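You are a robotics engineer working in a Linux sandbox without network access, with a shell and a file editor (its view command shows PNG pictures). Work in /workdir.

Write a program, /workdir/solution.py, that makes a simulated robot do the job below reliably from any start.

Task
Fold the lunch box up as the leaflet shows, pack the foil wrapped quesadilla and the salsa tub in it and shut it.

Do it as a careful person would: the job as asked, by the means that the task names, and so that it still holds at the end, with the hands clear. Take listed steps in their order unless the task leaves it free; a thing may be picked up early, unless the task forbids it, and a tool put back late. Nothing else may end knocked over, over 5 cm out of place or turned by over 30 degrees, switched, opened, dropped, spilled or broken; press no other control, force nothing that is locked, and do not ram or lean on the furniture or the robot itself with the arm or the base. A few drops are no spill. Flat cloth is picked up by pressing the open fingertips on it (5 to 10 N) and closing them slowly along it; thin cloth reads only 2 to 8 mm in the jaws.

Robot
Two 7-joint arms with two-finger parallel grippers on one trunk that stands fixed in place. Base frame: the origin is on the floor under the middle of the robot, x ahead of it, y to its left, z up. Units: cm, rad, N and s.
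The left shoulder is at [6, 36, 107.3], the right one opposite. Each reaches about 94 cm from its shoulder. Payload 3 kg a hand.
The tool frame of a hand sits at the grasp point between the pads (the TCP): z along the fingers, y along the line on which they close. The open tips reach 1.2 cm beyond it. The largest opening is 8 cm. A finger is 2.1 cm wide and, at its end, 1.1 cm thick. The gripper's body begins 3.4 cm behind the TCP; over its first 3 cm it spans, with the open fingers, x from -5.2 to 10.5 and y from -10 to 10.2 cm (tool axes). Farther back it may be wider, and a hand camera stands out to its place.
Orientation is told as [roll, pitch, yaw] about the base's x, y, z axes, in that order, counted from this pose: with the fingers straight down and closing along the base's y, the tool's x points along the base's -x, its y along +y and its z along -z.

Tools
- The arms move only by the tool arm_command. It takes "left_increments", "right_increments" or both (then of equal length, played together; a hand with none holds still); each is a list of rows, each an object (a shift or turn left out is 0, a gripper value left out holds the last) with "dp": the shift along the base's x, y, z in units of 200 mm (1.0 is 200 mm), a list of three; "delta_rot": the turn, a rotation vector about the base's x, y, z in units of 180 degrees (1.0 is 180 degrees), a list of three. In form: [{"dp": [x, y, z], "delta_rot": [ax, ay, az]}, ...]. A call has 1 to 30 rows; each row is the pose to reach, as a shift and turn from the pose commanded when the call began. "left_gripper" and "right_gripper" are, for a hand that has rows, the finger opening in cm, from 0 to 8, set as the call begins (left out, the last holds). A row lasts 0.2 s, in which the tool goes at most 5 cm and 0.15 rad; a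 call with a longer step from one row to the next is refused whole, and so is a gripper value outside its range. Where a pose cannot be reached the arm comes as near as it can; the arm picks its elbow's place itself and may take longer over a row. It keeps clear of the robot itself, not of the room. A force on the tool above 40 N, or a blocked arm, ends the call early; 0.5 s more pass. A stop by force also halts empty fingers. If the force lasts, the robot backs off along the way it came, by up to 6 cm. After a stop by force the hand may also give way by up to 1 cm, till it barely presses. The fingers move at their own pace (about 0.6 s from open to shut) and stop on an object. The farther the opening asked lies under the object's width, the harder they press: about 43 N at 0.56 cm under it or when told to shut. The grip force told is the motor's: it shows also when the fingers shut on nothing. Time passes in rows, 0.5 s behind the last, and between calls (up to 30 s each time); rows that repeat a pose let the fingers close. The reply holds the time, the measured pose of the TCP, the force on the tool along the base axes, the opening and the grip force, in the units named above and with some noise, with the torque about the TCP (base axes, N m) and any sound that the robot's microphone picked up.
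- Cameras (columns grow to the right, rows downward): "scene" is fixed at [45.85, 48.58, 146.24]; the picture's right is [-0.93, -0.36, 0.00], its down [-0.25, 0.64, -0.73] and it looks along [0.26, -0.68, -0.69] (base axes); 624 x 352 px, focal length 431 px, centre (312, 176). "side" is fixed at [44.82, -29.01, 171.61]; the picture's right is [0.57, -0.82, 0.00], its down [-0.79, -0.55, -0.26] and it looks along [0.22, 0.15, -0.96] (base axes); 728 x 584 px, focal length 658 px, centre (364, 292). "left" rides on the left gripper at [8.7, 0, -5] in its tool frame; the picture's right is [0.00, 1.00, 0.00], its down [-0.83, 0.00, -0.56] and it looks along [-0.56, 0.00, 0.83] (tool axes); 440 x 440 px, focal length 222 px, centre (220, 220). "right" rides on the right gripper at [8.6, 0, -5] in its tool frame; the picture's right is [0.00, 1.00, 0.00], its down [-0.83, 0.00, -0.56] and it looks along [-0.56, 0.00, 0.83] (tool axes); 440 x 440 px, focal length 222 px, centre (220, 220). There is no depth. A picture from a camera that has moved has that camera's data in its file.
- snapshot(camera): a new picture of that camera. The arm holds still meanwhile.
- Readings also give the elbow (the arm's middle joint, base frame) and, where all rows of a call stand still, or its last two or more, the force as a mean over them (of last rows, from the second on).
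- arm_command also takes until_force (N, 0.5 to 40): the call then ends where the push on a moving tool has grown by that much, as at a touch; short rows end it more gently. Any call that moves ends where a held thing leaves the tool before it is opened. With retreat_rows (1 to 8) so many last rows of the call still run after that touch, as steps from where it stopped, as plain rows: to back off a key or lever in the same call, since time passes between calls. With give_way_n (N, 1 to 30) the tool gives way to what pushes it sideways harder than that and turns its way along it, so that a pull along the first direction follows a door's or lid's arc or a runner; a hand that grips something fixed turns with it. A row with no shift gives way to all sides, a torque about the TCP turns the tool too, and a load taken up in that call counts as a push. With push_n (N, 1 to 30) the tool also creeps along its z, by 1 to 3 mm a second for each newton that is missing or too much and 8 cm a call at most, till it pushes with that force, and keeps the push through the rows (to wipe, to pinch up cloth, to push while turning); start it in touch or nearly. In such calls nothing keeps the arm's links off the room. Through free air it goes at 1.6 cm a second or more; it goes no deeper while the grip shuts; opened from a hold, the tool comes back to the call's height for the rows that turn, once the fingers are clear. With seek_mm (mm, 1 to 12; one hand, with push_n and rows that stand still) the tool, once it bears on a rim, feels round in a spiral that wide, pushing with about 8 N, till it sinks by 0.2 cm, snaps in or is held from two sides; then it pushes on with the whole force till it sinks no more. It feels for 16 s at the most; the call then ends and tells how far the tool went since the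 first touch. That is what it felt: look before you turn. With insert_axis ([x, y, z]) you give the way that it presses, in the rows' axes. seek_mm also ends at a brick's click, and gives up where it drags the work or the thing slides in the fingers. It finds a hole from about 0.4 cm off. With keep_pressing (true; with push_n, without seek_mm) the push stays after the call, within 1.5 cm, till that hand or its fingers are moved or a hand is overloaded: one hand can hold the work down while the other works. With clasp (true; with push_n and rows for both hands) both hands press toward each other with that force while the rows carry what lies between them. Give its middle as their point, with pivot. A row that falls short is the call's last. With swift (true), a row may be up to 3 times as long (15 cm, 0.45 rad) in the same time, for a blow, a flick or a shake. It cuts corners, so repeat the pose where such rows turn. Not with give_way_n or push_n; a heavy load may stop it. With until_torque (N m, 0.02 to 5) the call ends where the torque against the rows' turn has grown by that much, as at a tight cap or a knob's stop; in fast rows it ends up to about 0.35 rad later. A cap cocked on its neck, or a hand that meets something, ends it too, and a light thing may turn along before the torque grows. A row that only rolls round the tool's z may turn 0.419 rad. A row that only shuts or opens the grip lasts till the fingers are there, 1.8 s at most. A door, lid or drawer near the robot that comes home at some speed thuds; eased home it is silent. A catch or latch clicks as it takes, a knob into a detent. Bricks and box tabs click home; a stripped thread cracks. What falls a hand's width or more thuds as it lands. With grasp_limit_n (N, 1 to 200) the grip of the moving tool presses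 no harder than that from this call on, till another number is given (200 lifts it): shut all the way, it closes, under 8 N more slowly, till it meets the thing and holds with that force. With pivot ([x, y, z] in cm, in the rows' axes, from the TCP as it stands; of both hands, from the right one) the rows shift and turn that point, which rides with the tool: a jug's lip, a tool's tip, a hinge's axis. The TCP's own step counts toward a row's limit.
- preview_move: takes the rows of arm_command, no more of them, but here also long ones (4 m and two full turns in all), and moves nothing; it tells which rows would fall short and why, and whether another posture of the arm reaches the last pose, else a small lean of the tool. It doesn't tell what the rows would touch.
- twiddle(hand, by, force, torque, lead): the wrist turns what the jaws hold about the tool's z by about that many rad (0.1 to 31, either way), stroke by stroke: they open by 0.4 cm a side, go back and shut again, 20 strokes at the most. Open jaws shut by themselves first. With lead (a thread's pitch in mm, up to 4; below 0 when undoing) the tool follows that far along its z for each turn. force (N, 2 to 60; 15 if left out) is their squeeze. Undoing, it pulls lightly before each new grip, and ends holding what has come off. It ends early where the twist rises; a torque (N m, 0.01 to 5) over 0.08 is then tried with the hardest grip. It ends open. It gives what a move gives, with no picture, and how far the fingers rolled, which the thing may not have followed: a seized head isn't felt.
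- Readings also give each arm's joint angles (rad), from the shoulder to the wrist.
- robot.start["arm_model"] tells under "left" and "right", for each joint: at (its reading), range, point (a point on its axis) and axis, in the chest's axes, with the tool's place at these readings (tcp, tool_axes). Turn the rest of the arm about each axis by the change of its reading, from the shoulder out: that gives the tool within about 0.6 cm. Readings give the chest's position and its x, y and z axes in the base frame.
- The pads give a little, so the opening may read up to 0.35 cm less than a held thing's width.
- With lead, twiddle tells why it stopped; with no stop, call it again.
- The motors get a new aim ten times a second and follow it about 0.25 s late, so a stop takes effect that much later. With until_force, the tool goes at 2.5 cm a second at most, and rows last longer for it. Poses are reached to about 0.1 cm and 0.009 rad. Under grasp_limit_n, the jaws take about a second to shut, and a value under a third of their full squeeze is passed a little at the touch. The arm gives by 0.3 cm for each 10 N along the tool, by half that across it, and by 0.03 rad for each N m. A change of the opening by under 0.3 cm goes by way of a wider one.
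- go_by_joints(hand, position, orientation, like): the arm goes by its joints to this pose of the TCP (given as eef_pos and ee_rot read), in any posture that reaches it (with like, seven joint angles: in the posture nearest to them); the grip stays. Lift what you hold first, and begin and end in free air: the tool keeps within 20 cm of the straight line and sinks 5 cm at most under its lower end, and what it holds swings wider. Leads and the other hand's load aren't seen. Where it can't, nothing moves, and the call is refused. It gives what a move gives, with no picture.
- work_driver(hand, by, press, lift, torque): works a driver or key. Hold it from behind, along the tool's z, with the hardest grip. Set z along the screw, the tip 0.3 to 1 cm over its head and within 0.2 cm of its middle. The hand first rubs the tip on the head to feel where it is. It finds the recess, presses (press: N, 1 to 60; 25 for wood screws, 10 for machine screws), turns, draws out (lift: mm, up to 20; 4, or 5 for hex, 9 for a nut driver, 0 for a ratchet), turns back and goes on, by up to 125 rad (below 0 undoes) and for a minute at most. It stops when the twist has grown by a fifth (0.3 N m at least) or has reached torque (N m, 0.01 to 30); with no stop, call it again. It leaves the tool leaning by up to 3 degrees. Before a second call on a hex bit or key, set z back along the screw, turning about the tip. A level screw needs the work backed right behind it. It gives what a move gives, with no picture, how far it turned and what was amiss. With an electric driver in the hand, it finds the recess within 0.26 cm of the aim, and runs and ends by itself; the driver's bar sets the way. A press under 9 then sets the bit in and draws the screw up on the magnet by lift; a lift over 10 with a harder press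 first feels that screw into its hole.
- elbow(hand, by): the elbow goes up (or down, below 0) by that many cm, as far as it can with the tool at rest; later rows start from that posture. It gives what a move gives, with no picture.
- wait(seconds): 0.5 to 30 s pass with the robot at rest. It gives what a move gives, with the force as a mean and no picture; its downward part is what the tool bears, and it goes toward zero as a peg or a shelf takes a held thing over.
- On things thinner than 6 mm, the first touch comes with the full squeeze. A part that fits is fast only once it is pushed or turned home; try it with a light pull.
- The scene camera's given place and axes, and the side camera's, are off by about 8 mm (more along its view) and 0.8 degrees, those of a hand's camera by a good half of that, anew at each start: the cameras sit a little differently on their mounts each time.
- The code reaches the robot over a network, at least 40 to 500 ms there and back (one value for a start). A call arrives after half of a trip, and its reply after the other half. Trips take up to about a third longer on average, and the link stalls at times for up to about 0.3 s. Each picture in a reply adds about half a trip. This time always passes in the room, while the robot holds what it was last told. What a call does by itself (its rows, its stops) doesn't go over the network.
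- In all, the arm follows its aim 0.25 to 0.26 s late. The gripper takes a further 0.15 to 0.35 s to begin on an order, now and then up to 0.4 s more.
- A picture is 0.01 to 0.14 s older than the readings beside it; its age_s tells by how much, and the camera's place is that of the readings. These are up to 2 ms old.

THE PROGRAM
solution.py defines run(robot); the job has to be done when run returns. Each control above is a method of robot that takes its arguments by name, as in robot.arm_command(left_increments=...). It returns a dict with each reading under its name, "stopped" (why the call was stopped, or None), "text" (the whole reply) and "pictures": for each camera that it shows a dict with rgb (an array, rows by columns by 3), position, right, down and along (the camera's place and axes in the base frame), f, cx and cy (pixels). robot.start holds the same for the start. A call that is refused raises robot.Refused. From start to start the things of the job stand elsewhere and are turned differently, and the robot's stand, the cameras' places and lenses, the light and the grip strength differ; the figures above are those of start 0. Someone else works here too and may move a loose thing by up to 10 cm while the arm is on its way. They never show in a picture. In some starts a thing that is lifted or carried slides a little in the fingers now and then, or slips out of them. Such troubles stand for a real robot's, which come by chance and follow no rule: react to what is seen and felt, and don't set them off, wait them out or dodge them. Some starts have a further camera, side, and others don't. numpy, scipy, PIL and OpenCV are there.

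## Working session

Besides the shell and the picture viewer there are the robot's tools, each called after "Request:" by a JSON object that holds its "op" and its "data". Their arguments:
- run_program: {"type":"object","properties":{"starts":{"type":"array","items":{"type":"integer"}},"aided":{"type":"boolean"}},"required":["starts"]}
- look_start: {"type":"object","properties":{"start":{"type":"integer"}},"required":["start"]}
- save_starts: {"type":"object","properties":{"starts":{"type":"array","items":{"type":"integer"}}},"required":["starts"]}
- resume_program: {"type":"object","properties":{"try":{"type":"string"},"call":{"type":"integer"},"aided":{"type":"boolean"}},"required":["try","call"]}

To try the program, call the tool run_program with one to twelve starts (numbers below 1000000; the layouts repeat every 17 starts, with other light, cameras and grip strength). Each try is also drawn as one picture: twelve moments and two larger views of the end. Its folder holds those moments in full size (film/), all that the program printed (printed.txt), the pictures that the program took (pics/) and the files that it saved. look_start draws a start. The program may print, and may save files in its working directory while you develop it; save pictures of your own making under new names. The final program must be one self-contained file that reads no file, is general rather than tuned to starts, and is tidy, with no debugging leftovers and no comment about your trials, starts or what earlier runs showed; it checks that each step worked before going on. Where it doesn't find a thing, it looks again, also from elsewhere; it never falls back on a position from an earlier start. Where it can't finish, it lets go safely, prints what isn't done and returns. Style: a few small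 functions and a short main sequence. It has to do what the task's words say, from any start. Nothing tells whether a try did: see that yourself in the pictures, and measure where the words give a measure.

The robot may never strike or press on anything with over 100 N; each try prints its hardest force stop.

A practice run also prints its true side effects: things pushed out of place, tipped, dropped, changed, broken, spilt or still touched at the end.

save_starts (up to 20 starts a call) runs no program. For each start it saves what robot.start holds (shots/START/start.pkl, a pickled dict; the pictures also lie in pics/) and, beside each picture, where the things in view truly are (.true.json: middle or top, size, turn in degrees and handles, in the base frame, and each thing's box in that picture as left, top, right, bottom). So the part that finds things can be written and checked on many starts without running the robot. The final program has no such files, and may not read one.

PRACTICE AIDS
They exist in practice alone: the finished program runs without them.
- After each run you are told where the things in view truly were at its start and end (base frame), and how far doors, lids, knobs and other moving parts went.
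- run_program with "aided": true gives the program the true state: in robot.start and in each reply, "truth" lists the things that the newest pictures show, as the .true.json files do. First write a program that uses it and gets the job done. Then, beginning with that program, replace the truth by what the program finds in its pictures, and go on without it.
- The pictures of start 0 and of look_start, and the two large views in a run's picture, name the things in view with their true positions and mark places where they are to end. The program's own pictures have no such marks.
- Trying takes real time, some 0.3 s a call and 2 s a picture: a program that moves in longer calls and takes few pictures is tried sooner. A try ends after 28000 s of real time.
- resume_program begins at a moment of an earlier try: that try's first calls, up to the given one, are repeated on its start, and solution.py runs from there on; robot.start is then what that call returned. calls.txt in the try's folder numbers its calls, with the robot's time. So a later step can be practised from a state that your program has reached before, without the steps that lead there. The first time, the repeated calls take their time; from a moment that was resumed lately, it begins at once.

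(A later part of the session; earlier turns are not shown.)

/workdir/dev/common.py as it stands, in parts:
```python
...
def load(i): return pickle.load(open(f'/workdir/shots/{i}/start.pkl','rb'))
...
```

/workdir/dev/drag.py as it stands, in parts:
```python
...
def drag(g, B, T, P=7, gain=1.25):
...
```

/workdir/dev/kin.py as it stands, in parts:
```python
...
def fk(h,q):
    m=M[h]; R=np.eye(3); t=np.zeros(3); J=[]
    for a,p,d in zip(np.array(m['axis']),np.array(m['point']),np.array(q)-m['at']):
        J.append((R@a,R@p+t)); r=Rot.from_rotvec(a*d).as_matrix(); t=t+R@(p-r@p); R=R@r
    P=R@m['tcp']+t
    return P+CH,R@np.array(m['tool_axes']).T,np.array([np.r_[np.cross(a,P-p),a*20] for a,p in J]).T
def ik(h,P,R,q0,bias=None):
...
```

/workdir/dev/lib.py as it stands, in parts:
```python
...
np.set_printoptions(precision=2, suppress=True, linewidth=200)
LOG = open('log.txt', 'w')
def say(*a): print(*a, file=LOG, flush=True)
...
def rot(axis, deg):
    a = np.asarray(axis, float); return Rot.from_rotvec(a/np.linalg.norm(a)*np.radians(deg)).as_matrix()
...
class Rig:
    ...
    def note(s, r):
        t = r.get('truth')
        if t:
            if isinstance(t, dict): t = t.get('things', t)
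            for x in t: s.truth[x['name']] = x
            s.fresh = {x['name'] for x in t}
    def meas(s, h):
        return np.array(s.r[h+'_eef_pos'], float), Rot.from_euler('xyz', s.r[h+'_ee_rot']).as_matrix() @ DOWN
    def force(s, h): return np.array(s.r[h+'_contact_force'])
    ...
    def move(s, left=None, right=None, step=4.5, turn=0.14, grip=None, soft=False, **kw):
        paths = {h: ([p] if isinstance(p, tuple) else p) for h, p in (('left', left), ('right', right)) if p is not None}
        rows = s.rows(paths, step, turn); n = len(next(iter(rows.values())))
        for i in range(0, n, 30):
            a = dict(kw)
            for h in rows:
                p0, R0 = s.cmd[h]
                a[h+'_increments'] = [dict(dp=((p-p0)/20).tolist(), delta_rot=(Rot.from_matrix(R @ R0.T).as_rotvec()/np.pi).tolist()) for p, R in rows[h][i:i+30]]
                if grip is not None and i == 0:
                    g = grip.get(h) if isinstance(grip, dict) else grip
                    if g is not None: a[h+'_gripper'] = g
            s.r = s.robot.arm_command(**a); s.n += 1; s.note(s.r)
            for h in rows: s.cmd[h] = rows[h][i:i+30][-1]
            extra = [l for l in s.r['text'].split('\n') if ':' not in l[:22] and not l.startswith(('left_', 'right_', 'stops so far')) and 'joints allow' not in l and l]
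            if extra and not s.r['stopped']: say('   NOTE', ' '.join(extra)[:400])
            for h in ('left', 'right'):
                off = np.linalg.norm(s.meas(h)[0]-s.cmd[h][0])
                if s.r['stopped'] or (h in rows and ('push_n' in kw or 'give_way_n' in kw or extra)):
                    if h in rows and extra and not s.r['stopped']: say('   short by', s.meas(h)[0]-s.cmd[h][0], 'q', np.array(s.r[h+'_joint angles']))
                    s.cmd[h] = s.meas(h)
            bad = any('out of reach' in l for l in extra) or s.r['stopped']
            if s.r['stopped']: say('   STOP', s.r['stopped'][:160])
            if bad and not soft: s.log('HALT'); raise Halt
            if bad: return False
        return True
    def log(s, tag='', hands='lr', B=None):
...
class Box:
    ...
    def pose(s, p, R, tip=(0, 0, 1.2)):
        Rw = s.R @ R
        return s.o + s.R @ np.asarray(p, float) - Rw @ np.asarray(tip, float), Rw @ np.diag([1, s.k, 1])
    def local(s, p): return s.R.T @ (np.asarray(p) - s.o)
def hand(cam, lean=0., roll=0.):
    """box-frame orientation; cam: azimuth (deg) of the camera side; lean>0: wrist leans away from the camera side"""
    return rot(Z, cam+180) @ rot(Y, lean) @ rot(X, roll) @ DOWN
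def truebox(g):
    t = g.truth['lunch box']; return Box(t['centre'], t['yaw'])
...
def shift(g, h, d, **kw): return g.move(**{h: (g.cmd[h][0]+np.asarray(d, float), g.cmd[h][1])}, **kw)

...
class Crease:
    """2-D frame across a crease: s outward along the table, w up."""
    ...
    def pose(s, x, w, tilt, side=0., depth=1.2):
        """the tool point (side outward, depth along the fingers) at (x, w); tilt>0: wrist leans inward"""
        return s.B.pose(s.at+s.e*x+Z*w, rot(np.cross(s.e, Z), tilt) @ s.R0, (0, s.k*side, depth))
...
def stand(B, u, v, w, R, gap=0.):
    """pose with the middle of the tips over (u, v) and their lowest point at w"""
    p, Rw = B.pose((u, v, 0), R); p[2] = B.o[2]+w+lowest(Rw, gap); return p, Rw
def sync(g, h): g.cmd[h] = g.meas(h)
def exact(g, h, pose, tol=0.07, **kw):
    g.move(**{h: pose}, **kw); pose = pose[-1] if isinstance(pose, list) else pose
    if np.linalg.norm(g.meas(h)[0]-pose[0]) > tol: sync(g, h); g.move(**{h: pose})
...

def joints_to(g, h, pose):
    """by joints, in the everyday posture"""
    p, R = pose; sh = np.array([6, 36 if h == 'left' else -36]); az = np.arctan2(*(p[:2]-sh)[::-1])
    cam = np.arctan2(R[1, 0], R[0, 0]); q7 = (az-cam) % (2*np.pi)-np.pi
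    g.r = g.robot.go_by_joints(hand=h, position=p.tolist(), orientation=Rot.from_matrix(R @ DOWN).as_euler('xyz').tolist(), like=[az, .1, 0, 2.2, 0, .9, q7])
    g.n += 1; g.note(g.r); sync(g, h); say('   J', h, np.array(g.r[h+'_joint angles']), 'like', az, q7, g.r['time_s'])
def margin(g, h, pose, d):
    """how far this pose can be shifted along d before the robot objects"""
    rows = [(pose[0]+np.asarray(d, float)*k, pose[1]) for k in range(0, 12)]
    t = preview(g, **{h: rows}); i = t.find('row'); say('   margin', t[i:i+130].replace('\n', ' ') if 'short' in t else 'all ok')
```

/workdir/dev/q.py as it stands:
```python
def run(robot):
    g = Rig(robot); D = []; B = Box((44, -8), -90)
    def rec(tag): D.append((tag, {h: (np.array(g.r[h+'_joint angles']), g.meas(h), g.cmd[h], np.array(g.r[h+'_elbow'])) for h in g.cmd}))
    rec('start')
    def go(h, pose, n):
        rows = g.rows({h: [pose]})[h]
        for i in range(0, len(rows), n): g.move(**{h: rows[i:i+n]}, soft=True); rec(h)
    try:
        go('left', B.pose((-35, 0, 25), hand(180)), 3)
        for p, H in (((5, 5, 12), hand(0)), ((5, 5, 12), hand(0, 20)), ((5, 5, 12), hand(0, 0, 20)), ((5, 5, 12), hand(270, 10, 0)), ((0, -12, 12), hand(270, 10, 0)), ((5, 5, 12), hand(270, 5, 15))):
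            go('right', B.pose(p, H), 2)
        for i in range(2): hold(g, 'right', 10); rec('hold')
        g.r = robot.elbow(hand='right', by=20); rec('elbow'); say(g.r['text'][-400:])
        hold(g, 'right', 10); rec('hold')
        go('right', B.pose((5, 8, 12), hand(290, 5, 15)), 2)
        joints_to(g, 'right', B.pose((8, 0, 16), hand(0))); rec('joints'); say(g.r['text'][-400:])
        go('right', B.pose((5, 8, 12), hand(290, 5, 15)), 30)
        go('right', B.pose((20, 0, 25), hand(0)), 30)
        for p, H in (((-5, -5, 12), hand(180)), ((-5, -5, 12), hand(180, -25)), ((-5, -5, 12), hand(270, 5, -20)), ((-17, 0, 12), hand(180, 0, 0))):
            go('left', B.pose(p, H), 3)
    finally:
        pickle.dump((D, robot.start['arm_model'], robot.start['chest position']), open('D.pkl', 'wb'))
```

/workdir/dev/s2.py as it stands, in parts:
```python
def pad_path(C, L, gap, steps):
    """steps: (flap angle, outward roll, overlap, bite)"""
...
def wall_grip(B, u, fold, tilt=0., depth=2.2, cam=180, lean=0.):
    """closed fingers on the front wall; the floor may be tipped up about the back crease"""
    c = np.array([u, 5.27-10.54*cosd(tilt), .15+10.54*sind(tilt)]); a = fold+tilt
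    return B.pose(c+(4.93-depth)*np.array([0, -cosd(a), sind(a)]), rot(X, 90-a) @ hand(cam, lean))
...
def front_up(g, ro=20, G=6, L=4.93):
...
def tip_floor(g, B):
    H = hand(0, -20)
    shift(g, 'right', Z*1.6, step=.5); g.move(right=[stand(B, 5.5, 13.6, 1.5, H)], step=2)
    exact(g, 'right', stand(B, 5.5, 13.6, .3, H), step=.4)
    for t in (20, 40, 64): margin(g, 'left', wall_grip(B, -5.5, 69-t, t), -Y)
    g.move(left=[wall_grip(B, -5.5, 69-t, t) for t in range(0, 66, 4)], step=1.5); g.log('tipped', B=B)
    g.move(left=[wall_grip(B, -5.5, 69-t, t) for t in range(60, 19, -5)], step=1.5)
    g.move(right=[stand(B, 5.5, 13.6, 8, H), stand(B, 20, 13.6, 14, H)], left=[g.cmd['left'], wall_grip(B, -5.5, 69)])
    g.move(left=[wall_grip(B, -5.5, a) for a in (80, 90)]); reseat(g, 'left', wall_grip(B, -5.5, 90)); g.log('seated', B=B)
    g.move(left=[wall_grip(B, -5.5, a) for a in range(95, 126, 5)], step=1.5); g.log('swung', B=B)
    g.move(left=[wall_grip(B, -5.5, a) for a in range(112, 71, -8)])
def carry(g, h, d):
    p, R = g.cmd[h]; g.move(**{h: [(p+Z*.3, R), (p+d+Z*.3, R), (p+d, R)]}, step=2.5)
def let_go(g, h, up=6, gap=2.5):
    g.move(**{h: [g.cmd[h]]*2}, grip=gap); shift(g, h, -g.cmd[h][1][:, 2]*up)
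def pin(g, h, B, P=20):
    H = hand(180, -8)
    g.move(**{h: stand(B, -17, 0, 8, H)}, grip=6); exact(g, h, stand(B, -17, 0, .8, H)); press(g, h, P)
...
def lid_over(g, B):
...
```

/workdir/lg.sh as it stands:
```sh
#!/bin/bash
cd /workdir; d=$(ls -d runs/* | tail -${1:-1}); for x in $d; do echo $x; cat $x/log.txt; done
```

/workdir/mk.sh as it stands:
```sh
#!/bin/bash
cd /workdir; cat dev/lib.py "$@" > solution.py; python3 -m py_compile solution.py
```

Request:
{"op": "run_program", "data": {"starts": [14], "aided": true}}

```text
start 14: the program ran to its end; ended at 61 s after 46 calls; force stops 0; side effects: none; picture: runs/045_start14/film.png
truly, at the start (base frame, cm): lunch box middle [46.8, -7.0, 74.1], turned -74.0 degrees; foil wrapped quesadilla middle [40.9, -37.6, 74.8], turned -6.0 degrees; lunch box inside top [47.2, -6.9, 74.3], turned -74.0 degrees; salsa tub middle [51.3, -33.1, 75.0], turned -116.0 degrees; lunch box left wall top middle [43.0, 6.3, 74.1], turned to 0.0 degrees (shut 90.0, open 0.0); lunch box left outer wall middle [43.8, 3.5, 74.1], turned to -0.0 degrees (shut 90.0, open 0.0); lunch box left inner wall middle [42.2, 9.0, 74.1], turned to 0.0 degrees (shut 90.0, open 0.0); lunch box left front ear middle [36.6, 0.8, 74.1], turned to -0.0 degrees (shut 90.0, open 0.0); lunch box right inner wall middle [51.4, -22.9, 74.1], turned to 0.0 degrees (shut 90.0, open 0.0); lunch box left back ear middle [51.3, 5.0, 74.1], turned to 0.0 degrees (shut 90.0, open 0.0); lunch box right wall top middle [50.7, -20.2, 74.1], turned to 0.0 degrees (shut 90.0, open 0.0); lunch box right front ear middle [42.3, -19.0, 74.1], turned to -0.0 degrees (shut 90.0, open 0.0); lunch box front wall middle [39.4, -9.1, 74.1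], turned to 0.0 degrees (shut 90.0, open 0.0); green lid middle [41.8, 21.2, 75.2], turned 90.0 degrees; lunch box right outer wall middle [49.9, -17.4, 74.1], turned to -0.0 degrees (shut 90.0, open 0.0); lunch box back wall middle [54.3, -4.8, 74.1], turned to -0.0 degrees (shut 90.0, open 0.0)
truly, at the end (base frame, cm): lunch box middle [46.8, -7.0, 74.1], turned -74.0 degrees; foil wrapped quesadilla middle [40.9, -37.6, 74.8], turned -6.0 degrees; lunch box inside top [47.2, -6.9, 74.3], turned -74.0 degrees; salsa tub middle [51.3, -33.1, 75.0], turned -116.0 degrees; lunch box left inner wall middle [42.2, 9.0, 74.1], turned to 0.0 degrees (shut 90.0, open 0.0); lunch box left wall top middle [43.0, 6.3, 74.1], turned to 0.0 degrees (shut 90.0, open 0.0); lunch box left outer wall middle [43.8, 3.5, 74.1], turned to -0.0 degrees (shut 90.0, open 0.0); lunch box left back ear middle [51.3, 5.0, 74.1], turned to 0.0 degrees (shut 90.0, open 0.0); lunch box left front ear middle [36.6, 0.8, 74.1], turned to -0.0 degrees (shut 90.0, open 0.0); green lid middle [41.8, 21.2, 75.2], turned 90.0 degrees; red lid middle [50.6, 21.2, 75.2], turned 90.0 degrees; lunch box left lid wing middle [59.3, 6.0, 74.1], turned to 0.0 degrees (shut 90.0, open 0.0); white lid middle [33.0, 21.2, 75.2], turned 90.0 degrees; lunch box back wall middle [54.3, -4.8, 74.1], turned to -0.0 degrees (shut 90.0, open 0.0); lunch box front wall middle [39.4, -9.1, 74.1], turned to 0.0 degrees (shut 90.0, open 0.0); salsa cup middle [41.8, 29.8, 75.7], turned 90.0 degrees
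truly, parts that move: lunch box left wall top turns from 90 (shut) to 0 (open) degrees: 0 at the start, 0 to 0 on the way, 0 at the end; lunch box left outer wall turns from 90 (shut) to 0 (open) degrees: -0 at the start, -0 to -0 on the way, -0 at the end; lunch box left inner wall turns from 90 (shut) to 0 (open) degrees: 0 at the start, 0 to 0 on the way, 0 at the end; lunch box left front ear turns from 90 (shut) to 0 (open) degrees: -0 at the start, -0 to -0 on the way, -0 at the end; lunch box right inner wall turns from 90 (shut) to 0 (open) degrees: 0 at the start, 0 to 0 on the way, 0 at the end; lunch box left back ear turns from 90 (shut) to 0 (open) degrees: 0 at the start, 0 to 0 on the way, 0 at the end; lunch box right wall top turns from 90 (shut) to 0 (open) degrees: 0 at the start, 0 to 0 on the way, 0 at the end; lunch box right front ear turns from 90 (shut) to 0 (open) degrees: -0 at the start, -0 to -0 on the way, -0 at the end
```

```bash
cd /workdir; ./lg.sh; cat > dev/t2.py <<'E'
import pickle,sys,glob; sys.path.insert(0,'/workdir/dev')
from kin import *
np.set_printoptions(precision=2,suppress=True,linewidth=200)
D,_,_=pickle.load(open(sorted(glob.glob('/workdir/runs/*/D.pkl'))[-1],'rb'))
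def step(h,q,P,R):
    q=q.copy()
    p0,R0,_=fk(h,q)
    for f in np.linspace(0,1,7)[1:]:
        Pf=p0+(P-p0)*f; Rf=Rot.from_rotvec(Rot.from_matrix(R@R0.T).as_rotvec()*f).as_matrix()@R0
        for i in range(6):
            p,r,J=fk(h,q); q+=np.linalg.pinv(J)@np.r_[Pf-p,20*Rot.from_matrix(Rf@r.T).as_rotvec()]
    return q
for (t0,a),(t,b) in zip(D,D[1:]):
    h=t if t in('left','right') else 'right'
    P,R,J=fk(h,b[h][0]); q=step(h,a[h][0],P,R); n=np.linalg.svd(J)[2][-1]; n*=np.sign(n[0])
    print(t[:5],b[h][0],b[h][3].round(0),'null %.2f'%((b[h][0]-q)@n),'mv %.2f'%np.linalg.norm(b[h][0]-a[h][0]))
E
python3 dev/t2.py
```

```text
runs/045_start14
0.0]
right_contact_force: [-0.5, 0.8, 0.0]
right_wrist_torque: [0.0, -0.02, -0.01]
right_finger_gap: 8.0
right_grasp_force: 0.1
right_joint angles: [0.346, 0.183, 0.101, 2.433, 0.503, 0.548, 0.023]
right_elbow: [18.52, -30.41, 136.83]
right hand out of reach, approached as far as the arm can: row 1
chest position: [0.02, -0.0, 107.31]
chest axes: [[1.0, 0.0, 0.0], [0.0, 1.0, 0.0], [0.0, 0.0, 1.0]]
   J right [ 0.32 -0.07  0.16  2.62  0.02  0.59 -1.11] like 0.4844779290370232 -1.0863183977578732 39.6
_pos: [43.99, -16.01, 91.17]
right_ee_rot: [0.004, 0.0, 1.574]
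right_contact_force: [0.4, 0.1, -0.4]
right_wrist_torque: [-0.01, 0.0, 0.0]
right_finger_gap: 8.0
right_grasp_force: 0.0
right_joint angles: [0.323, -0.068, 0.164, 2.625, 0.023, 0.588, -1.107]
right_elbow: [11.26, -32.74, 139.59]
chest position: [0.02, -0.0, 107.31]
chest axes: [[1.0, -0.0001, 0.0], [0.0001, 1.0, 0.0], [0.0, 0.0, 1.0]]
left [-0.06 -0.39  0.65  2.45  0.28  1.02  0.01] [  1.  31. 139.] null 0.01 mv 0.54
left [-0.01 -0.41  0.5   2.55  0.24  0.97 -0.47] [  0.  32. 139.] null 0.01 mv 0.52
left [ 0.02 -0.41  0.36  2.62  0.18  0.92 -0.94] [  1.  33. 140.] null 0.01 mv 0.51
left [ 0.03 -0.39  0.2   2.66  0.1   0.87 -1.43] [  1.  34. 139.] null 0.01 mv 0.52
right [-0.03 -0.36  0.05  2.65  0.02  0.85 -0.26] [  3. -36. 140.] null 0.00 mv 0.21
right [ 0.05 -0.28  0.07  2.66  0.02  0.76 -0.41] [  5. -35. 140.] null 0.00 mv 0.22
right [ 0.13 -0.18  0.11  2.64  0.02  0.68 -0.57] [  8. -35. 140.] null 0.00 mv 0.21
right [ 0.19 -0.07  0.14  2.59  0.01  0.62 -0.73] [ 12. -34. 139.] null 0.00 mv 0.22
right [ 0.23  0.05  0.18  2.53 -0.02  0.56 -0.88] [ 15. -32. 138.] null 0.00 mv 0.23
right [ 0.26  0.17  0.22  2.44 -0.08  0.53 -1.02] [ 18. -30. 137.] null -0.00 mv 0.22
right [ 0.37  0.22  0.16  2.34 -0.36  0.73 -0.75] [ 19. -30. 136.] null -0.00 mv 0.47
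right [ 0.42  0.26  0.15  2.29 -0.45  0.85 -0.65] [ 20. -28. 136.] null -0.00 mv 0.19
right [ 0.31  0.27  0.2   2.25 -0.16  0.87 -0.95] [ 21. -29. 136.] null -0.00 mv 0.43
right [ 0.2   0.31  0.25  2.19  0.09  0.96 -1.19] [ 22. -31. 135.] null 0.00 mv 0.39
right [ 0.23  0.3   0.22  2.21  0.11  0.93 -0.94] [ 22. -31. 135.] null -0.00 mv 0.26
right [ 0.25  0.28  0.19  2.24  0.14  0.88 -0.69] [ 22. -30. 136.] null -0.00 mv 0.26
right [ 0.29  0.26  0.16  2.26  0.14  0.85 -0.43] [ 21. -30. 136.] null -0.00 mv 0.27
right [ 0.32  0.24  0.13  2.29  0.14  0.81 -0.17] [ 20. -30. 136.] null -0.00 mv 0.27
right [0.36 0.23 0.1  2.31 0.11 0.78 0.12] [ 20. -30. 136.] null -0.00 mv 0.29
right [0.4  0.23 0.07 2.32 0.09 0.75 0.4 ] [ 20. -29. 136.] null -0.00 mv 0.30
right [0.47 0.09 0.14 2.54 0.13 0.66 0.5 ] [ 15. -30. 138.] null -0.00 mv 0.31
right [ 0.56 -0.04  0.24  2.7   0.22  0.61  0.61] [ 11. -31. 139.] null -0.01 mv 0.29
right [0.46 0.05 0.14 2.6  0.34 0.56 0.31] [ 14. -31. 139.] null -0.01 mv 0.38
right [0.35 0.18 0.1  2.43 0.5  0.56 0.02] [ 19. -30. 137.] null -0.00 mv 0.41
hold [0.35 0.18 0.1  2.43 0.5  0.55 0.02] [ 19. -30. 137.] null -0.00 mv 0.01
hold [0.35 0.18 0.1  2.43 0.5  0.55 0.02] [ 19. -30. 137.] null -0.00 mv 0.00
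elbow [0.35 0.18 0.1  2.43 0.5  0.55 0.02] [ 19. -30. 137.] null -0.00 mv 0.00
hold [0.35 0.18 0.1  2.43 0.5  0.55 0.02] [ 19. -30. 137.] null -0.00 mv 0.00
right [ 0.32  0.24  0.1   2.33  0.41  0.65 -0.15] [ 20. -30. 136.] null -0.00 mv 0.25
right [ 0.3   0.27  0.1   2.28  0.37  0.7  -0.24] [ 21. -30. 136.] null -0.00 mv 0.13
joint [ 0.32 -0.07  0.16  2.62  0.02  0.59 -1.11] [ 11. -33. 140.] null -0.00 mv 1.06
right [ 0.29  0.27  0.11  2.28  0.36  0.7  -0.22] [ 21. -31. 136.] null -0.00 mv 1.07
right [ 0.21 -0.39 -0.    2.68 -0.01  0.85 -1.36] [  2. -37. 140.] null 0.01 mv 1.43
left [ 0.14 -0.22  0.39  2.64  0.13  0.71 -1.15] [  6.  33. 140.] null 0.02 mv 0.42
left [ 0.21  0.05  0.53  2.51 -0.04  0.59 -0.8 ] [ 13.  30. 139.] null 0.02 mv 0.53
left [ 0.34  0.26  0.52  2.35 -0.24  0.58 -0.53] [ 19.  27. 136.] null 0.00 mv 0.44
left [ 0.02  0.27  0.8   2.52  0.18  0.19 -0.96] [ 20.  30. 136.] null -0.00 mv 0.84
left [-0.17  0.35  0.99  2.56  0.29  0.08 -1.11] [ 22.  32. 135.] null 0.01 mv 0.36
left [-0.05  0.3   0.89  2.54  0.42  0.14 -0.79] [ 21.  30. 136.] null -0.01 mv 0.39
left [ 0.08  0.26  0.77  2.51  0.5   0.2  -0.44] [ 19.  29. 136.] null -0.00 mv 0.40
left [ 0.2   0.24  0.66  2.49  0.53  0.26 -0.05] [ 18.  28. 137.] null 0.00 mv 0.43
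left [0.26 0.24 0.58 2.47 0.57 0.32 0.31] [ 19.  28. 136.] null -0.00 mv 0.38
left [0.21 0.21 0.56 2.47 0.39 0.44 0.02] [ 19.  29. 137.] null 0.00 mv 0.37
left [ 0.17  0.2   0.53  2.46  0.2   0.52 -0.27] [ 18.  30. 137.] null 0.00 mv 0.35
left [ 0.14  0.17  0.51  2.48  0.04  0.53 -0.57] [ 18.  30. 137.] null 0.00 mv 0.35
left [ 0.1   0.14  0.49  2.52 -0.14  0.5  -0.86] [ 17.  31. 138.] null 0.00 mv 0.35
```

```bash
cd /workdir
cat > dev/mock.py <<'E'
"""kinematic stand-in for the robot: postures, joint limits, elbow, arm-arm distance"""
import pickle, numpy as np
from scipy.spatial.transform import Rotation as Rot
DOWN = np.diag([-1., 1., -1.])
def rv(a, t):
    K = np.array([[0, -a[2], a[1]], [a[2], 0, -a[0]], [-a[1], a[0], 0]]); return np.eye(3)+np.sin(t)*K+(1-np.cos(t))*K @ K
class Mock:
    class Refused(Exception): pass
    def __init__(s, st=14):
        S = pickle.load(open(f'/workdir/shots/{st}/start.pkl', 'rb')); s.S = S; s.M = S['arm_model']; s.CH = np.array(S['chest position'])
        s.q = {h: np.array(S[h+'_joint angles']) for h in ('left', 'right')}; s.gap = dict(left=8, right=8)
        s.A = {h: (np.array(m['axis'])/np.linalg.norm(m['axis'], axis=1)[:, None], np.array(m['point'])) for h, m in s.M.items() if h in s.q}
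        s.cmd = {h: s.fk(h, s.q[h])[:2] for h in s.q}; s.t = 0; s.truth = []; s.reset(); s.start = {**S, **s.reply()}; s.hook = None
    def reset(s): s.worst = dict(arms=(99,), elbow=99, lim=(9,), err=0, speed=0)
    def fk(s, h, q):
        m = s.M[h]; R = np.eye(3); t = np.zeros(3); a = []; p = []
        for ax, pt, d in zip(*s.A[h], q-m['at']):
            a.append(R @ ax); p.append(R @ pt+t); r = rv(ax, d); t = t+R @ (pt-r @ pt); R = R @ r
        P = R @ m['tcp']+t; a = np.array(a); p = np.array(p)
        return P+s.CH, Rot.from_matrix(R @ np.array(m['tool_axes']).T).as_matrix(), np.c_[np.cross(a, P-p), a*20].T, a, p+s.CH
    def solve(s, h, q, P, R, like=None, n=5):
        rg = np.array(s.M[h]['range']); q = q.copy()
        for i in range(n):
            p, r, J = s.fk(h, q)[:3]; e = np.r_[P-p, 20*Rot.from_matrix(R @ r.T).as_rotvec()]
            if like is None and np.abs(e).max() < .02: break
            for k in range(2):
                Ji = J.T @ np.linalg.inv(J @ J.T+np.eye(6)*.05); d = Ji @ e
                if like is not None and i < n-10: d += (np.eye(7)-Ji @ J) @ (like-q)*.3
                d *= min(1, .25/max(1e-9, np.abs(d).max())); bad = (q+d < rg[:, 0]) | (q+d > rg[:, 1])
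                if not bad.any(): break
                J = J*~bad
            q = np.clip(q+d, rg[:, 0], rg[:, 1])
        return q, np.linalg.norm(e)
    def balls(s, h, q):
        P, R, _, a, p = s.fk(h, q); E, W = p[3], p[4]; f = -a[4]; a6 = a[5]; z = R[:, 2]; out = []
        def cap(n, u, v, r): out.extend((n, c, r) for c in np.linspace(u, v, int(np.linalg.norm(u-v)/2.5)+2))
        cap('elbow', E-6*a[3], E+6*a[3], 6); cap('fore', W-34*f, W-21*f, 6); cap('fork', W-20*f+5*a6, W+7*a6, 3.8); cap('l6', W-2*a6, W+5*a6, 5.2)
        cap('l7', P-27*z, P-13*z, 4.6); cap('hand', P-7*z-7.5*R[:, 1], P-7*z+7.5*R[:, 1], 3.2); cap('cam', P-7*z+9*R[:, 0], P-8*z, 1.8)
        return [o[0] for o in out], np.array([o[1] for o in out]), np.array([o[2] for o in out])
    def apart(s, q=None):
        q = q or s.q; (n, c, r), (m, d, t) = [s.balls(h, q[h]) for h in ('left', 'right')]
        D = np.linalg.norm(c[:, None]-d, axis=2)-r[:, None]-t
        H = np.isin(n, ('hand', 'cam'))[:, None] & np.isin(m, ('hand', 'cam')); D = D+H*3
        i, j = np.unravel_index(D.argmin(), D.shape); return round(D[i, j], 1), n[i], m[j]
    def check(s):
        w = s.worst; w['arms'] = min(w['arms'], s.apart()); n, c, r = s.balls('right', s.q['right']); w['elbow'] = min(w['elbow'], round((c[:, 1]-r).min(), 1))
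        for h, q in s.q.items():
            rg = np.array(s.M[h]['range']); d = np.minimum(q-rg[:, 0], rg[:, 1]-q); w['lim'] = min(w['lim'], (round(d.min(), 2), h[0], int(d.argmin())+1))
        if s.hook: s.hook(s)
    def reply(s):
        r = dict(stopped=None, text='', time_s=s.t, truth=s.truth, pictures={})
        for h, q in s.q.items():
            p, R = s.cmd[h]
            r.update({h+'_eef_pos': p, h+'_ee_rot': Rot.from_matrix(R @ DOWN).as_euler('xyz'), h+'_contact_force': np.zeros(3), h+'_finger_gap': s.gap[h], h+'_joint angles': q, h+'_grasp_force': 0, h+'_elbow': s.fk(h, q)[4][3], h+'_wrist_torque': np.zeros(3)})
        return r
    def arm_command(s, **a):
        hs = [h for h in s.q if h+'_increments' in a]; c0 = dict(s.cmd)
        for h in hs: s.gap[h] = a.get(h+'_gripper', s.gap[h])
        for i in range(len(a[hs[0]+'_increments'])):
            for h in hs:
                row = a[h+'_increments'][i]; s.cmd[h] = (c0[h][0]+20*np.array(row.get('dp', [0]*3)), Rot.from_rotvec(np.pi*np.array(row.get('delta_rot', [0]*3))).as_matrix() @ c0[h][1])
                q, e = s.solve(h, s.q[h], *s.cmd[h], n=8); s.worst['speed'] = max(s.worst['speed'], round(np.abs(q-s.q[h]).max(), 2)); s.q[h] = q; s.worst['err'] = max(s.worst['err'], round(e, 1))
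            s.t += .2; s.check()
        s.t += .6; return s.reply()
    def go_by_joints(s, hand, position, orientation, like):
        s.cmd[hand] = (np.array(position), Rot.from_euler('xyz', orientation).as_matrix() @ DOWN); q0 = s.q[hand]
        q, e = s.solve(hand, np.array(like), *s.cmd[hand], like=np.array(like), n=80); s.worst['err'] = max(s.worst['err'], round(e, 1)); keep = s.cmd[hand]
        for f in np.linspace(0, 1, 9)[1:]: s.q[hand] = q0+(q-q0)*f; s.cmd[hand] = s.fk(hand, s.q[hand])[:2]; s.check()
        s.cmd[hand] = keep; s.t += 2; return s.reply()
    def preview_move(s, **a): return s.reply()
    def put(s, c, yaw, **ang):
        s.truth = [dict(name='lunch box', centre=list(c), yaw=yaw, tilt=0)]+[dict(name='lunch box '+k.replace('_', ' '), now=v) for k, v in ang.items()]
def load(*files):
    ns = {}; exec('\n'.join(open('/workdir/dev/'+f).read() for f in files).replace("open('log.txt', 'w')", "open('/tmp/log.txt', 'w')"), ns); return ns
E
cat > dev/t3.py <<'E'
import sys; sys.path.insert(0,'/workdir/dev')
from mock import *
globals().update(load('lib.py','drag.py','s2.py'))
for lean in (0,-20):
    m=Mock(14); g=Rig(m); m.put((46.8,-7),-74); g.note(m.reply())
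    drag(g,truebox(g),Box((32.2,-9),-90)); m.put((31.5,-9.8),-91); g.note(m.reply()); B=front_up(g); print(m.worst,m.q); m.reset()
    g.move(right=stand(B,5.5,13.6,.3,hand(0,lean))); print(m.q, m.reply()['right_elbow'])
    for t,d in (((24,0),) if lean==0 else ((20,5.1),(40,2.7),(64,1.8))):
        p,R=wall_grip(B,-5.5,69-t,t); g.move(left=(p-Y*d,R)); print(t,m.apart(),m.q['left'])
    m.reset(); g.move(right=[stand(B,5.5,13.6,8,hand(0,lean)),stand(B,16.5,13.6,12,hand(0,lean))]); print(m.worst,m.q['right'],m.reply()['right_elbow'])
E
python3 dev/t3.py
```

```text
{'arms': (np.float64(4.2), 'hand', 'l7'), 'elbow': np.float64(-48.5), 'lim': (np.float64(0.11), 'r', 4), 'err': 0, 'speed': np.float64(0.28)} {'left': array([ 0.57,  0.43,  0.5 ,  2.47, -1.41,  0.5 ,  0.77]), 'right': array([ 0.51,  0.42,  0.  ,  2.72, -0.31,  0.01, -0.73])}
{'left': array([ 0.57,  0.43,  0.5 ,  2.47, -1.41,  0.5 ,  0.77]), 'right': array([ 0.29,  0.44,  0.13,  2.52, -0.29,  0.19, -0.86])} [ 25.69 -28.96 132.41]
24 (np.float64(5.1), 'hand', 'fork') [ 0.52  0.29  0.56  2.52 -1.24  0.49  0.61]
{'arms': (np.float64(4.8), 'hand', 'fork'), 'elbow': np.float64(-45.9), 'lim': (np.float64(0.32), 'r', 4), 'err': 0, 'speed': np.float64(0.12)} [-0.01 -0.02  0.25  2.72  0.01  0.44 -1.32] [ 13.46 -34.04 139.05]
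{'arms': (np.float64(4.2), 'hand', 'l7'), 'elbow': np.float64(-48.5), 'lim': (np.float64(0.11), 'r', 4), 'err': 0, 'speed': np.float64(0.28)} {'left': array([ 0.57,  0.43,  0.5 ,  2.47, -1.41,  0.5 ,  0.77]), 'right': array([ 0.51,  0.42,  0.  ,  2.72, -0.31,  0.01, -0.73])}
{'left': array([ 0.57,  0.43,  0.5 ,  2.47, -1.41,  0.5 ,  0.77]), 'right': array([-0.41,  0.61,  0.63,  2.59, -0.37, -0.01, -1.06])} [ 29.47 -40.91 129.51]
20 (np.float64(3.9), 'hand', 'fork') [ 0.58  0.41  0.57  2.37 -1.21  0.58  0.6 ]
40 (np.float64(6.4), 'hand', 'fork') [ 0.49  0.28  0.61  2.46 -1.11  0.54  0.48]
64 (np.float64(7.5), 'hand', 'fork') [ 0.41  0.21  0.62  2.46 -1.    0.51  0.31]
{'arms': (np.float64(4.7), 'hand', 'fork'), 'elbow': np.float64(-61.6), 'lim': (np.float64(0.29), 'r', 4), 'err': 0, 'speed': np.float64(0.25)} [-1.54  0.46  1.52  2.75 -0.3   0.39 -1.3 ] [ 14.69 -50.25 135.39]
```

```bash
cd /workdir; cat > dev/t3.py <<'E'
import sys; sys.path.insert(0,'/workdir/dev')
from mock import *
globals().update(load('lib.py','drag.py','s2.py'))
m=Mock(14)
for c in ((32,-9),(48,-9)):
  B=Box(c,-90)
  for ll in (0,-15):
    QL=[m.solve('left',np.array([.5,.3,.5,2.5,-1,.5,.5]),*wall_grip(B,-5.5,69-t,t,lean=ll),n=60)[0] for t in (0,30,64)]
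    print(c,'left lean',ll,QL[0],QL[2])
    for lean in (0,-10):
      for j5 in (-1.2,-.4,.4,1.2):
        P=stand(B,5.5,13.6,.3,hand(0,lean)); q=np.array([.4,.4,0,2.4,j5,.3,-.9+j5])
        q,e=m.solve('right',q,*P,like=q.copy(),n=80); n,cc,r=m.balls('right',q)
        print('  ',lean,j5,q,'e%.1f'%e,'ymin %.0f'%(cc[:,1]-r).min(),[m.apart(dict(left=a,right=q))[::2] for a in QL])
E
python3 dev/t3.py | sed 's/np.float64//g'
```

```text
(32, -9) left lean 0 [ 0.66  0.4   0.42  2.49 -1.41  0.48  0.8 ] [ 0.45  0.14  0.55  2.54 -0.97  0.46  0.3 ]
   0 -1.2 [ 0.35  0.45  0.11  2.51 -0.23  0.2  -0.9 ] e0.0 ymin -39 [((5.4), 'fork'), ((4.6), 'fork'), ((4.1), 'fork')]
   0 -0.4 [ 0.41  0.44  0.06  2.51 -0.14  0.19 -0.97] e0.0 ymin -39 [((4.9), 'fork'), ((3.9), 'fork'), ((3.3), 'fork')]
   0 0.4 [ 0.47  0.44  0.02  2.51 -0.04  0.19 -1.04] e0.0 ymin -38 [((4.4), 'fork'), ((3.2), 'fork'), ((2.5), 'fork')]
   0 1.2 [ 0.53  0.44 -0.02  2.51  0.06  0.19 -1.11] e0.0 ymin -37 [((4.0), 'fork'), ((2.6), 'fork'), ((1.7), 'fork')]
   -10 -1.2 [-0.02  0.49  0.39  2.55 -0.19  0.08 -1.05] e0.0 ymin -45 [((6.3), 'fork'), ((6.1), 'fork'), ((6.0), 'fork')]
   -10 -0.4 [ 0.02  0.48  0.37  2.56 -0.08  0.07 -1.13] e0.0 ymin -44 [((5.6), 'fork'), ((5.4), 'fork'), ((5.1), 'fork')]
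   -10 0.4 [ 0.06  0.47  0.36  2.56  0.03  0.07 -1.22] e0.0 ymin -43 [((5.0), 'fork'), ((4.6), 'fork'), ((4.3), 'fork')]
   -10 1.2 [ 0.11  0.47  0.34  2.55  0.15  0.08 -1.32] e0.0 ymin -42 [((4.4), 'fork'), ((3.9), 'fork'), ((3.3), 'fork')]
(32, -9) left lean -15 [ 0.62  0.41  0.38  2.48 -2.08  0.31  1.36] [ 0.46  0.15  0.4   2.56 -1.54  0.14  0.72]
   0 -1.2 [ 0.35  0.45  0.11  2.51 -0.23  0.2  -0.9 ] e0.0 ymin -39 [((7.2), 'fork'), ((6.5), 'fork'), ((6.2), 'fork')]
   0 -0.4 [ 0.41  0.44  0.06  2.51 -0.14  0.19 -0.97] e0.0 ymin -39 [((6.6), 'fork'), ((5.9), 'fork'), ((5.4), 'fork')]
   0 0.4 [ 0.47  0.44  0.02  2.51 -0.04  0.19 -1.04] e0.0 ymin -38 [((6.0), 'fork'), ((5.2), 'fork'), ((4.6), 'fork')]
   0 1.2 [ 0.53  0.44 -0.02  2.51  0.06  0.19 -1.11] e0.0 ymin -37 [((5.4), 'fork'), ((4.5), 'fork'), ((3.8), 'fork')]
   -10 -1.2 [-0.02  0.49  0.39  2.55 -0.19  0.08 -1.05] e0.0 ymin -45 [((8.1), 'fork'), ((8.1), 'fork'), ((8.1), 'fork')]
   -10 -0.4 [ 0.02  0.48  0.37  2.56 -0.08  0.07 -1.13] e0.0 ymin -44 [((7.4), 'fork'), ((7.3), 'fork'), ((7.2), 'fork')]
   -10 0.4 [ 0.06  0.47  0.36  2.56  0.03  0.07 -1.22] e0.0 ymin -43 [((6.8), 'fork'), ((6.6), 'fork'), ((6.3), 'fork')]
   -10 1.2 [ 0.11  0.47  0.34  2.55  0.15  0.08 -1.32] e0.0 ymin -42 [((6.1), 'fork'), ((5.8), 'fork'), ((5.4), 'fork')]
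(48, -9) left lean 0 [ 0.48  0.53  0.32  2.26 -1.35  0.41  0.44] [ 0.32  0.36  0.44  2.24 -0.98  0.47  0.01]
   0 -1.2 [ 0.21  0.68  0.14  2.   -0.2   0.47 -1.07] e0.0 ymin -41 [((4.7), 'fork'), ((3.0), 'fork'), ((2.1), 'fork')]
   0 -0.4 [ 0.28  0.68  0.08  2.   -0.11  0.47 -1.13] e0.0 ymin -40 [((4.5), 'fork'), ((2.5), 'fork'), ((1.5), 'fork')]
   0 0.4 [ 0.35  0.68  0.01  2.   -0.02  0.47 -1.19] e0.0 ymin -38 [((4.3), 'fork'), ((2.1), 'fork'), ((0.8), 'fork')]
   0 1.2 [ 0.43  0.68 -0.05  2.    0.07  0.47 -1.25] e0.0 ymin -37 [((4.2), 'fork'), ((1.7), 'fork'), ((0.2), 'fork')]
   -10 -1.2 [ 0.    0.7   0.33  2.04 -0.1   0.38 -1.23] e0.0 ymin -45 [((5.9), 'fork'), ((4.7), 'fork'), ((4.0), 'fork')]
   -10 -0.4 [ 0.07  0.69  0.27  2.04  0.    0.38 -1.3 ] e0.0 ymin -44 [((5.7), 'fork'), ((4.3), 'fork'), ((3.3), 'fork')]
   -10 0.4 [ 0.14  0.68  0.2   2.04  0.11  0.38 -1.37] e0.0 ymin -42 [((5.7), 'fork'), ((4.0), 'fork'), ((2.6), 'fork')]
   -10 1.2 [ 0.21  0.67  0.14  2.04  0.21  0.39 -1.45] e0.0 ymin -41 [((5.7), 'fork'), ((3.8), 'fork'), ((2.0), 'fork')]
(48, -9) left lean -15 [ 0.45  0.56  0.24  2.2  -1.99  0.14  0.98] [ 0.26  0.37  0.37  2.3  -1.19  0.11  0.12]
   0 -1.2 [ 0.21  0.68  0.14  2.   -0.2   0.47 -1.07] e0.0 ymin -41 [((6.3), 'fork'), ((4.9), 'fork'), ((4.2), 'fork')]
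   0 -0.4 [ 0.28  0.68  0.08  2.   -0.11  0.47 -1.13] e0.0 ymin -40 [((6.0), 'fork'), ((4.4), 'fork'), ((3.6), 'fork')]
   0 0.4 [ 0.35  0.68  0.01  2.   -0.02  0.47 -1.19] e0.0 ymin -38 [((5.8), 'fork'), ((4.0), 'fork'), ((3.0), 'fork')]
   0 1.2 [ 0.43  0.68 -0.05  2.    0.07  0.47 -1.25] e0.0 ymin -37 [((5.6), 'fork'), ((3.5), 'fork'), ((2.3), 'fork')]
   -10 -1.2 [ 0.    0.7   0.33  2.04 -0.1   0.38 -1.23] e0.0 ymin -45 [((7.5), 'fork'), ((6.6), 'fork'), ((6.0), 'fork')]
   -10 -0.4 [ 0.07  0.69  0.27  2.04  0.    0.38 -1.3 ] e0.0 ymin -44 [((7.3), 'fork'), ((6.2), 'fork'), ((5.3), 'fork')]
   -10 0.4 [ 0.14  0.68  0.2   2.04  0.11  0.38 -1.37] e0.0 ymin -42 [((7.2), 'fork'), ((5.8), 'fork'), ((4.7), 'fork')]
   -10 1.2 [ 0.21  0.67  0.14  2.04  0.21  0.39 -1.45] e0.0 ymin -41 [((7.1), 'fork'), ((5.5), 'fork'), ((4.1), 'fork')]
```

```bash
cd /workdir; python3 - <<'E'
s=open('/workdir/dev/s2.py').read()
a=s.index("    H = hand(0, -20)"); b=s.index("    g.move(left=[wall_grip(B, -5.5, 69-t, t) for t in range(0, 66")
s=s[:a]+"""    H = hand(270, 30)
    shift(g, 'right', Z*1.6, step=.5); g.move(right=[stand(B, 6, 13, 3, hand(0)), stand(B, 6, 13, 3, H), stand(B, 6, 9, 1.5, H)], grip=0)
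    exact(g, 'right', stand(B, 6, 9, .35, H), step=.4)
"""+s[b:]
s=s.replace("g.move(right=[stand(B, 5.5, 13.6, 8, H), stand(B, 20, 13.6, 14, H)], left=[g.cmd['left'], wall_grip(B, -5.5, 69)])","g.move(right=[stand(B, 6, 9, 9, H), stand(B, 18, 14, 14, H)], left=[g.cmd['left'], wall_grip(B, -5.5, 69)])")
open('/workdir/dev/s2.py','w').write(s)
E
cat > dev/t3.py <<'E'
import sys; sys.path.insert(0,'/workdir/dev')
from mock import *
globals().update(load('lib.py','drag.py','s2.py'))
def rep(t): w=m.worst; print('  ',t,str(w).replace('np.float64','').replace("'",'').replace('((','(')); m.reset()
def put(*a,**k): m.put(*a,**k); g.note(m.reply())
for edge,ll in ((25,21),(25,16),(41,16),(41,26)):
    print(edge,ll); m=Mock(14); g=Rig(m); c=(edge+7,ll-30); put(c,-90); B=truebox(g)
    joints_to(g,'left',B.pose((-10,-5,15),hand(180))); joints_to(g,'right',B.pose((10,5,15),hand(0))); m.reset()
    B=front_up(g); rep('front'); tip_floor(g,B); rep('tip')
    c=(max(44,edge+12),ll-30); carry(g,'left',np.array([*c,74])-B.o); let_go(g,'left'); put(c,-90,back_wall=19); B=truebox(g); pin(g,'left',B); rep('pin'); lid_over(g,B); rep('lid')
E
python3 dev/t3.py
```

```text
25 21
   front {arms: (2.9), fork, fork), elbow: (-44.5), lim: (0.19), r, 4), err: 0, speed: (0.67)}
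   tip {arms: (3.0), hand, fork), elbow: (-43.5), lim: (0.32), r, 4), err: 0, speed: (0.25)}
   pin {arms: (15.7), hand, hand), elbow: (-43.5), lim: (0.5), l, 4), err: 0, speed: (0.28)}
   lid {arms: (1.0), hand, hand), elbow: (-42.4), lim: (0.04), r, 2), err: (24.4), speed: (0.78)}
25 16
   front {arms: (1.8), l7, fork), elbow: (-46.1), lim: (0.12), r, 4), err: 0, speed: (0.26)}
   tip {arms: (2.8), hand, fork), elbow: (-45.0), lim: (0.07), l, 3), err: 0, speed: (0.18)}
   pin {arms: (15.7), hand, hand), elbow: (-45.0), lim: (0.0), l, 3), err: 0, speed: (0.2)}
   lid {arms: (3.0), hand, hand), elbow: (-44.1), lim: (0.0), l, 3), err: (26.5), speed: (0.95)}
41 16
   front {arms: (0.1), l7, fork), elbow: (-43.9), lim: (0.61), r, 4), err: 0, speed: (0.3)}
   tip {arms: (0.5), hand, fork), elbow: (-42.7), lim: (0.64), l, 2), err: 0, speed: (0.24)}
   pin {arms: (14.2), l7, elbow), elbow: (-42.7), lim: (0.85), l, 4), err: 0, speed: (0.19)}
   lid {arms: (4.3), hand, hand), elbow: (-43.3), lim: (0.03), r, 4), err: (20.3), speed: (1.29)}
41 26
   front {arms: (1.3), hand, fork), elbow: (-40.0), lim: (0.52), l, 4), err: 0, speed: (0.45)}
   tip {arms: (1.4), hand, fork), elbow: (-38.8), lim: (0.64), l, 4), err: 0, speed: (0.34)}
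   pin {arms: (18.8), l7, elbow), elbow: (-38.8), lim: (0.62), l, 4), err: 0, speed: (0.28)}
   lid {arms: (3.4), hand, fore), elbow: (-40.0), lim: (0.35), r, 2), err: (12.8), speed: (0.5)}
```

```bash
cd /workdir; python3 - <<'E'
s=open('/workdir/dev/lib.py').read()
a=s.index("def joints_to"); b=s.index("def margin")
s=s[:a]+'''def chain(g, h, q):
    """tool place, tool axes, Jacobian and elbow for these joint angles"""
    m = g.robot.start['arm_model'][h]; R = np.eye(3); t = np.array(g.robot.start['chest position'], float); A = []; P = []
    for a, p, d in zip(np.array(m['axis']), np.array(m['point']), q-m['at']):
        A.append(R @ a); P.append(R @ p+t); r = rot(a, np.degrees(d)); t = t+R @ (p-r @ p); R = R @ r
    tcp = R @ m['tcp']+t; A = np.array(A)
    return tcp, R @ np.array(m['tool_axes']).T, np.c_[np.cross(A, tcp-P), 20*A].T, P[3]
def posture(g, h, pose, inward=0.):
    """joint angles for a pose with the elbow up, or that many cm toward the other arm"""
    p, R = pose; k = 1 if h == 'left' else -1; lo, hi = np.array(g.robot.start['arm_model'][h]['range']).T
    az = np.arctan2(p[1]-36*k, p[0]-6); q7 = (k*(np.arctan2(R[1, 0], R[0, 0])-az)-2.35) % (2*np.pi)+2.35-3*np.pi
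    q0 = np.array([-k*az, .3, 0, 2.2, 0, .6, q7]); side = k*np.array([np.sin(az), -np.cos(az), 0])
    def cost(q):
        tcp, axes, _, elbow = chain(g, h, q)
        return np.r_[tcp-p, 20*Rot.from_matrix(axes @ R.T).as_rotvec(), .2*((elbow-[6, 36*k, 0]) @ side-inward), .05*(q-q0)]
    return least_squares(cost, np.clip(q0, lo+.1, hi-.1), bounds=(lo+.05, hi-.05), xtol=1e-4, ftol=1e-4).x
def joints_to(g, h, pose, inward=0.):
    like = posture(g, h, pose, inward)
    g.r = g.robot.go_by_joints(hand=h, position=pose[0].tolist(), orientation=Rot.from_matrix(pose[1] @ DOWN).as_euler('xyz').tolist(), like=like.tolist())
    g.n += 1; g.note(g.r); sync(g, h)
    if g.r['stopped'] or np.abs(like-g.r[h+'_joint angles']).max() > .2: say('   J', h, np.array(g.r[h+'_joint angles']), 'like', like, g.r['stopped'])
'''+s[b:]
s=s.replace("from scipy.spatial.transform import Rotation as Rot","from scipy.spatial.transform import Rotation as Rot\nfrom scipy.optimize import least_squares",1)
open('/workdir/dev/lib.py','w').write(s)
E
cat > dev/t3.py <<'E'
import sys; sys.path.insert(0,'/workdir/dev')
from mock import *
globals().update(load('lib.py','drag.py','s2.py'))
m=Mock(14); g=Rig(m)
def ev(L,R,il=0,ir=0):
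    q=dict(left=posture(g,'left',L,il),right=posture(g,'right',R,ir)); n,c,r=m.balls('right',q['right']); a=m.apart(q)
    e=max(np.linalg.norm(m.fk(h,q[h])[0]-P[0]) for h,P in (('left',L),('right',R)))
    return f"{a[0]:.1f} {a[1]}/{a[2]} y{(c[:,1]-r).min():.0f} j5 {q['left'][4]:.1f},{q['right'][4]:.1f} j6 {q['left'][5]:.1f},{q['right'][5]:.1f} j7 {q['left'][6]:.1f},{q['right'][6]:.1f}"+(' ERR'*(e>.3))
if __name__=='__main__':
  for c in ((32,-9),(32,-14),(48,-14),(48,-4)):
    B=Box(c,-90); C=Crease(B,(-5.5,-5.27),(0,-1),180); L=pad_path(C,4.93,6,[(67,20,2.2,0)])[0]; T=wall_grip(B,-5.5,5,64); print(c)
    print('  now ',ev(L,stand(B,5.5,5.8,.3,hand(0))))
    print('  lean',ev(L,stand(B,6.5,0,.3,hand(270,30))))
    print('  tip ',ev(T,stand(B,11,9,.3,hand(270,30))))
E
python3 dev/t3.py
```

```text
(32, -9)Traceback (most recent call last):
  File "/workdir/dev/t3.py", line 12, in <module>
    print('  now ',ev(L,stand(B,5.5,5.8,.3,hand(0))))
                   ~~^^^^^^^^^^^^^^^^^^^^^^^^^^^^^^^
  File "/workdir/dev/t3.py", line 8, in ev
    return f"{a[0]:.1f} {a[1]}/{a[2]} y{(c[:,1]-r).min():.0f} j5 {q['left'][4]:.1f},{q['right'][4]:.1f} j6 {q['left'][5]:.1f},{q['right'][5]:.1f} j7 {q['left'][6]:.1f},{q['right'][6]:.1f}"+(' ERR'*(e>.3))
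                                                                                                                                                                                              ~~~~~~^^~~~~~
TypeError: can't multiply sequence by non-int of type 'numpy.bool'
```

```bash
cd /workdir; sed -i 's/-az)-2.35) % (2\*np.pi)+2.35-3\*np.pi/-az)+np.pi+3.93) % (2*np.pi)-3.93/' dev/lib.py; sed -i "s/' ERR'\*(e>.3)/' ERR'*int(e>.3)/" dev/t3.py; time python3 dev/t3.py
```

```text
(32, -9)
  now  2.6 l7/fork y-36 j5 -1.2,0.0 j6 0.3,0.1 j7 0.6,-1.0
  lean 0.7 hand/fork y-35 j5 -1.2,0.5 j6 0.3,0.7 j7 0.6,0.1
  tip  6.4 hand/fork y-39 j5 -0.9,0.3 j6 0.4,0.8 j7 0.2,0.1
(32, -14)
  now  1.5 l7/fork y-39 j5 -1.0,0.0 j6 0.4,0.0 j7 0.5,-1.1
  lean 0.5 hand/fork y-38 j5 -1.0,0.4 j6 0.4,0.7 j7 0.5,0.1
  tip  6.2 hand/fork y-42 j5 -0.8,0.2 j6 0.5,0.8 j7 0.2,0.1
(48, -14)
  now  0.3 hand/fork y-40 j5 -0.9,0.0 j6 0.3,0.3 j7 0.1,-1.2
  lean 1.9 hand/fork y-39 j5 -0.9,0.2 j6 0.3,1.0 j7 0.1,0.1
  tip  6.2 hand/fork y-42 j5 -0.7,0.1 j6 0.4,1.1 j7 -0.1,0.1
(48, -4)
  now  1.3 hand/fork y-35 j5 -1.2,0.0 j6 0.2,0.4 j7 0.3,-1.1
  lean 2.1 hand/fork y-34 j5 -1.2,0.3 j6 0.2,1.0 j7 0.3,0.2
  tip  6.7 hand/fork y-37 j5 -0.8,0.2 j6 0.3,1.2 j7 -0.2,0.2
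real	0m3.507s
user	0m3.553s
sys	0m0.124s
```

```bash
cd /workdir; cat > dev/q.py <<'E'
def run(robot):
    g = Rig(robot); D = []; B = Box((42, -6), -90, 86)
    try:
        for HR, HL, offs in ((hand(0), hand(180, 0, 20), [(-11, -26, 0), (-11, -26, 10), (-26, -10, 3)]), (hand(0), hand(180), [(-28, 0, 0), (-26, -14, 0), (-20, 20, 0)]),
                             (hand(270, 30), hand(180, 0, 20), [(-14, -24, 3), (-28, -8, 3), (-26, -10, 12)]), (hand(270, 5, 20), hand(180, -25), [(-28, -4, 0), (-24, -14, 0)]),
                             (hand(270), hand(270), [(-34, 0, 0), (-10, 24, 0), (-12, -26, 0)])):
            R = B.pose((8, 6, 0), HR)
            joints_to(g, 'left', B.pose((-30, 0, 6), hand(180))); joints_to(g, 'right', R)
            for o in offs:
                L = B.pose(np.add((8, 6, 0), o), HL); d = (R[0]-L[0])*[1, 1, 0]; d /= np.linalg.norm(d)
                try: joints_to(g, 'left', L)
                except robot.Refused as e: say('refused', str(e)[:100]); continue
                ok = g.move(left=(L[0]+d*20, L[1]), step=.7, soft=True)
                D.append((ok, g.r['stopped'], {h: np.array(g.r[h+'_joint angles']) for h in g.cmd})); say(ok, B.local(g.meas('left')[0])-B.local(R[0]))
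                g.move(left=L, soft=True); shift(g, 'left', Y*10, soft=True)
    finally:
        pickle.dump(D, open('D.pkl', 'wb'))
E
./mk.sh dev/q.py
```

```text
(no output)
```

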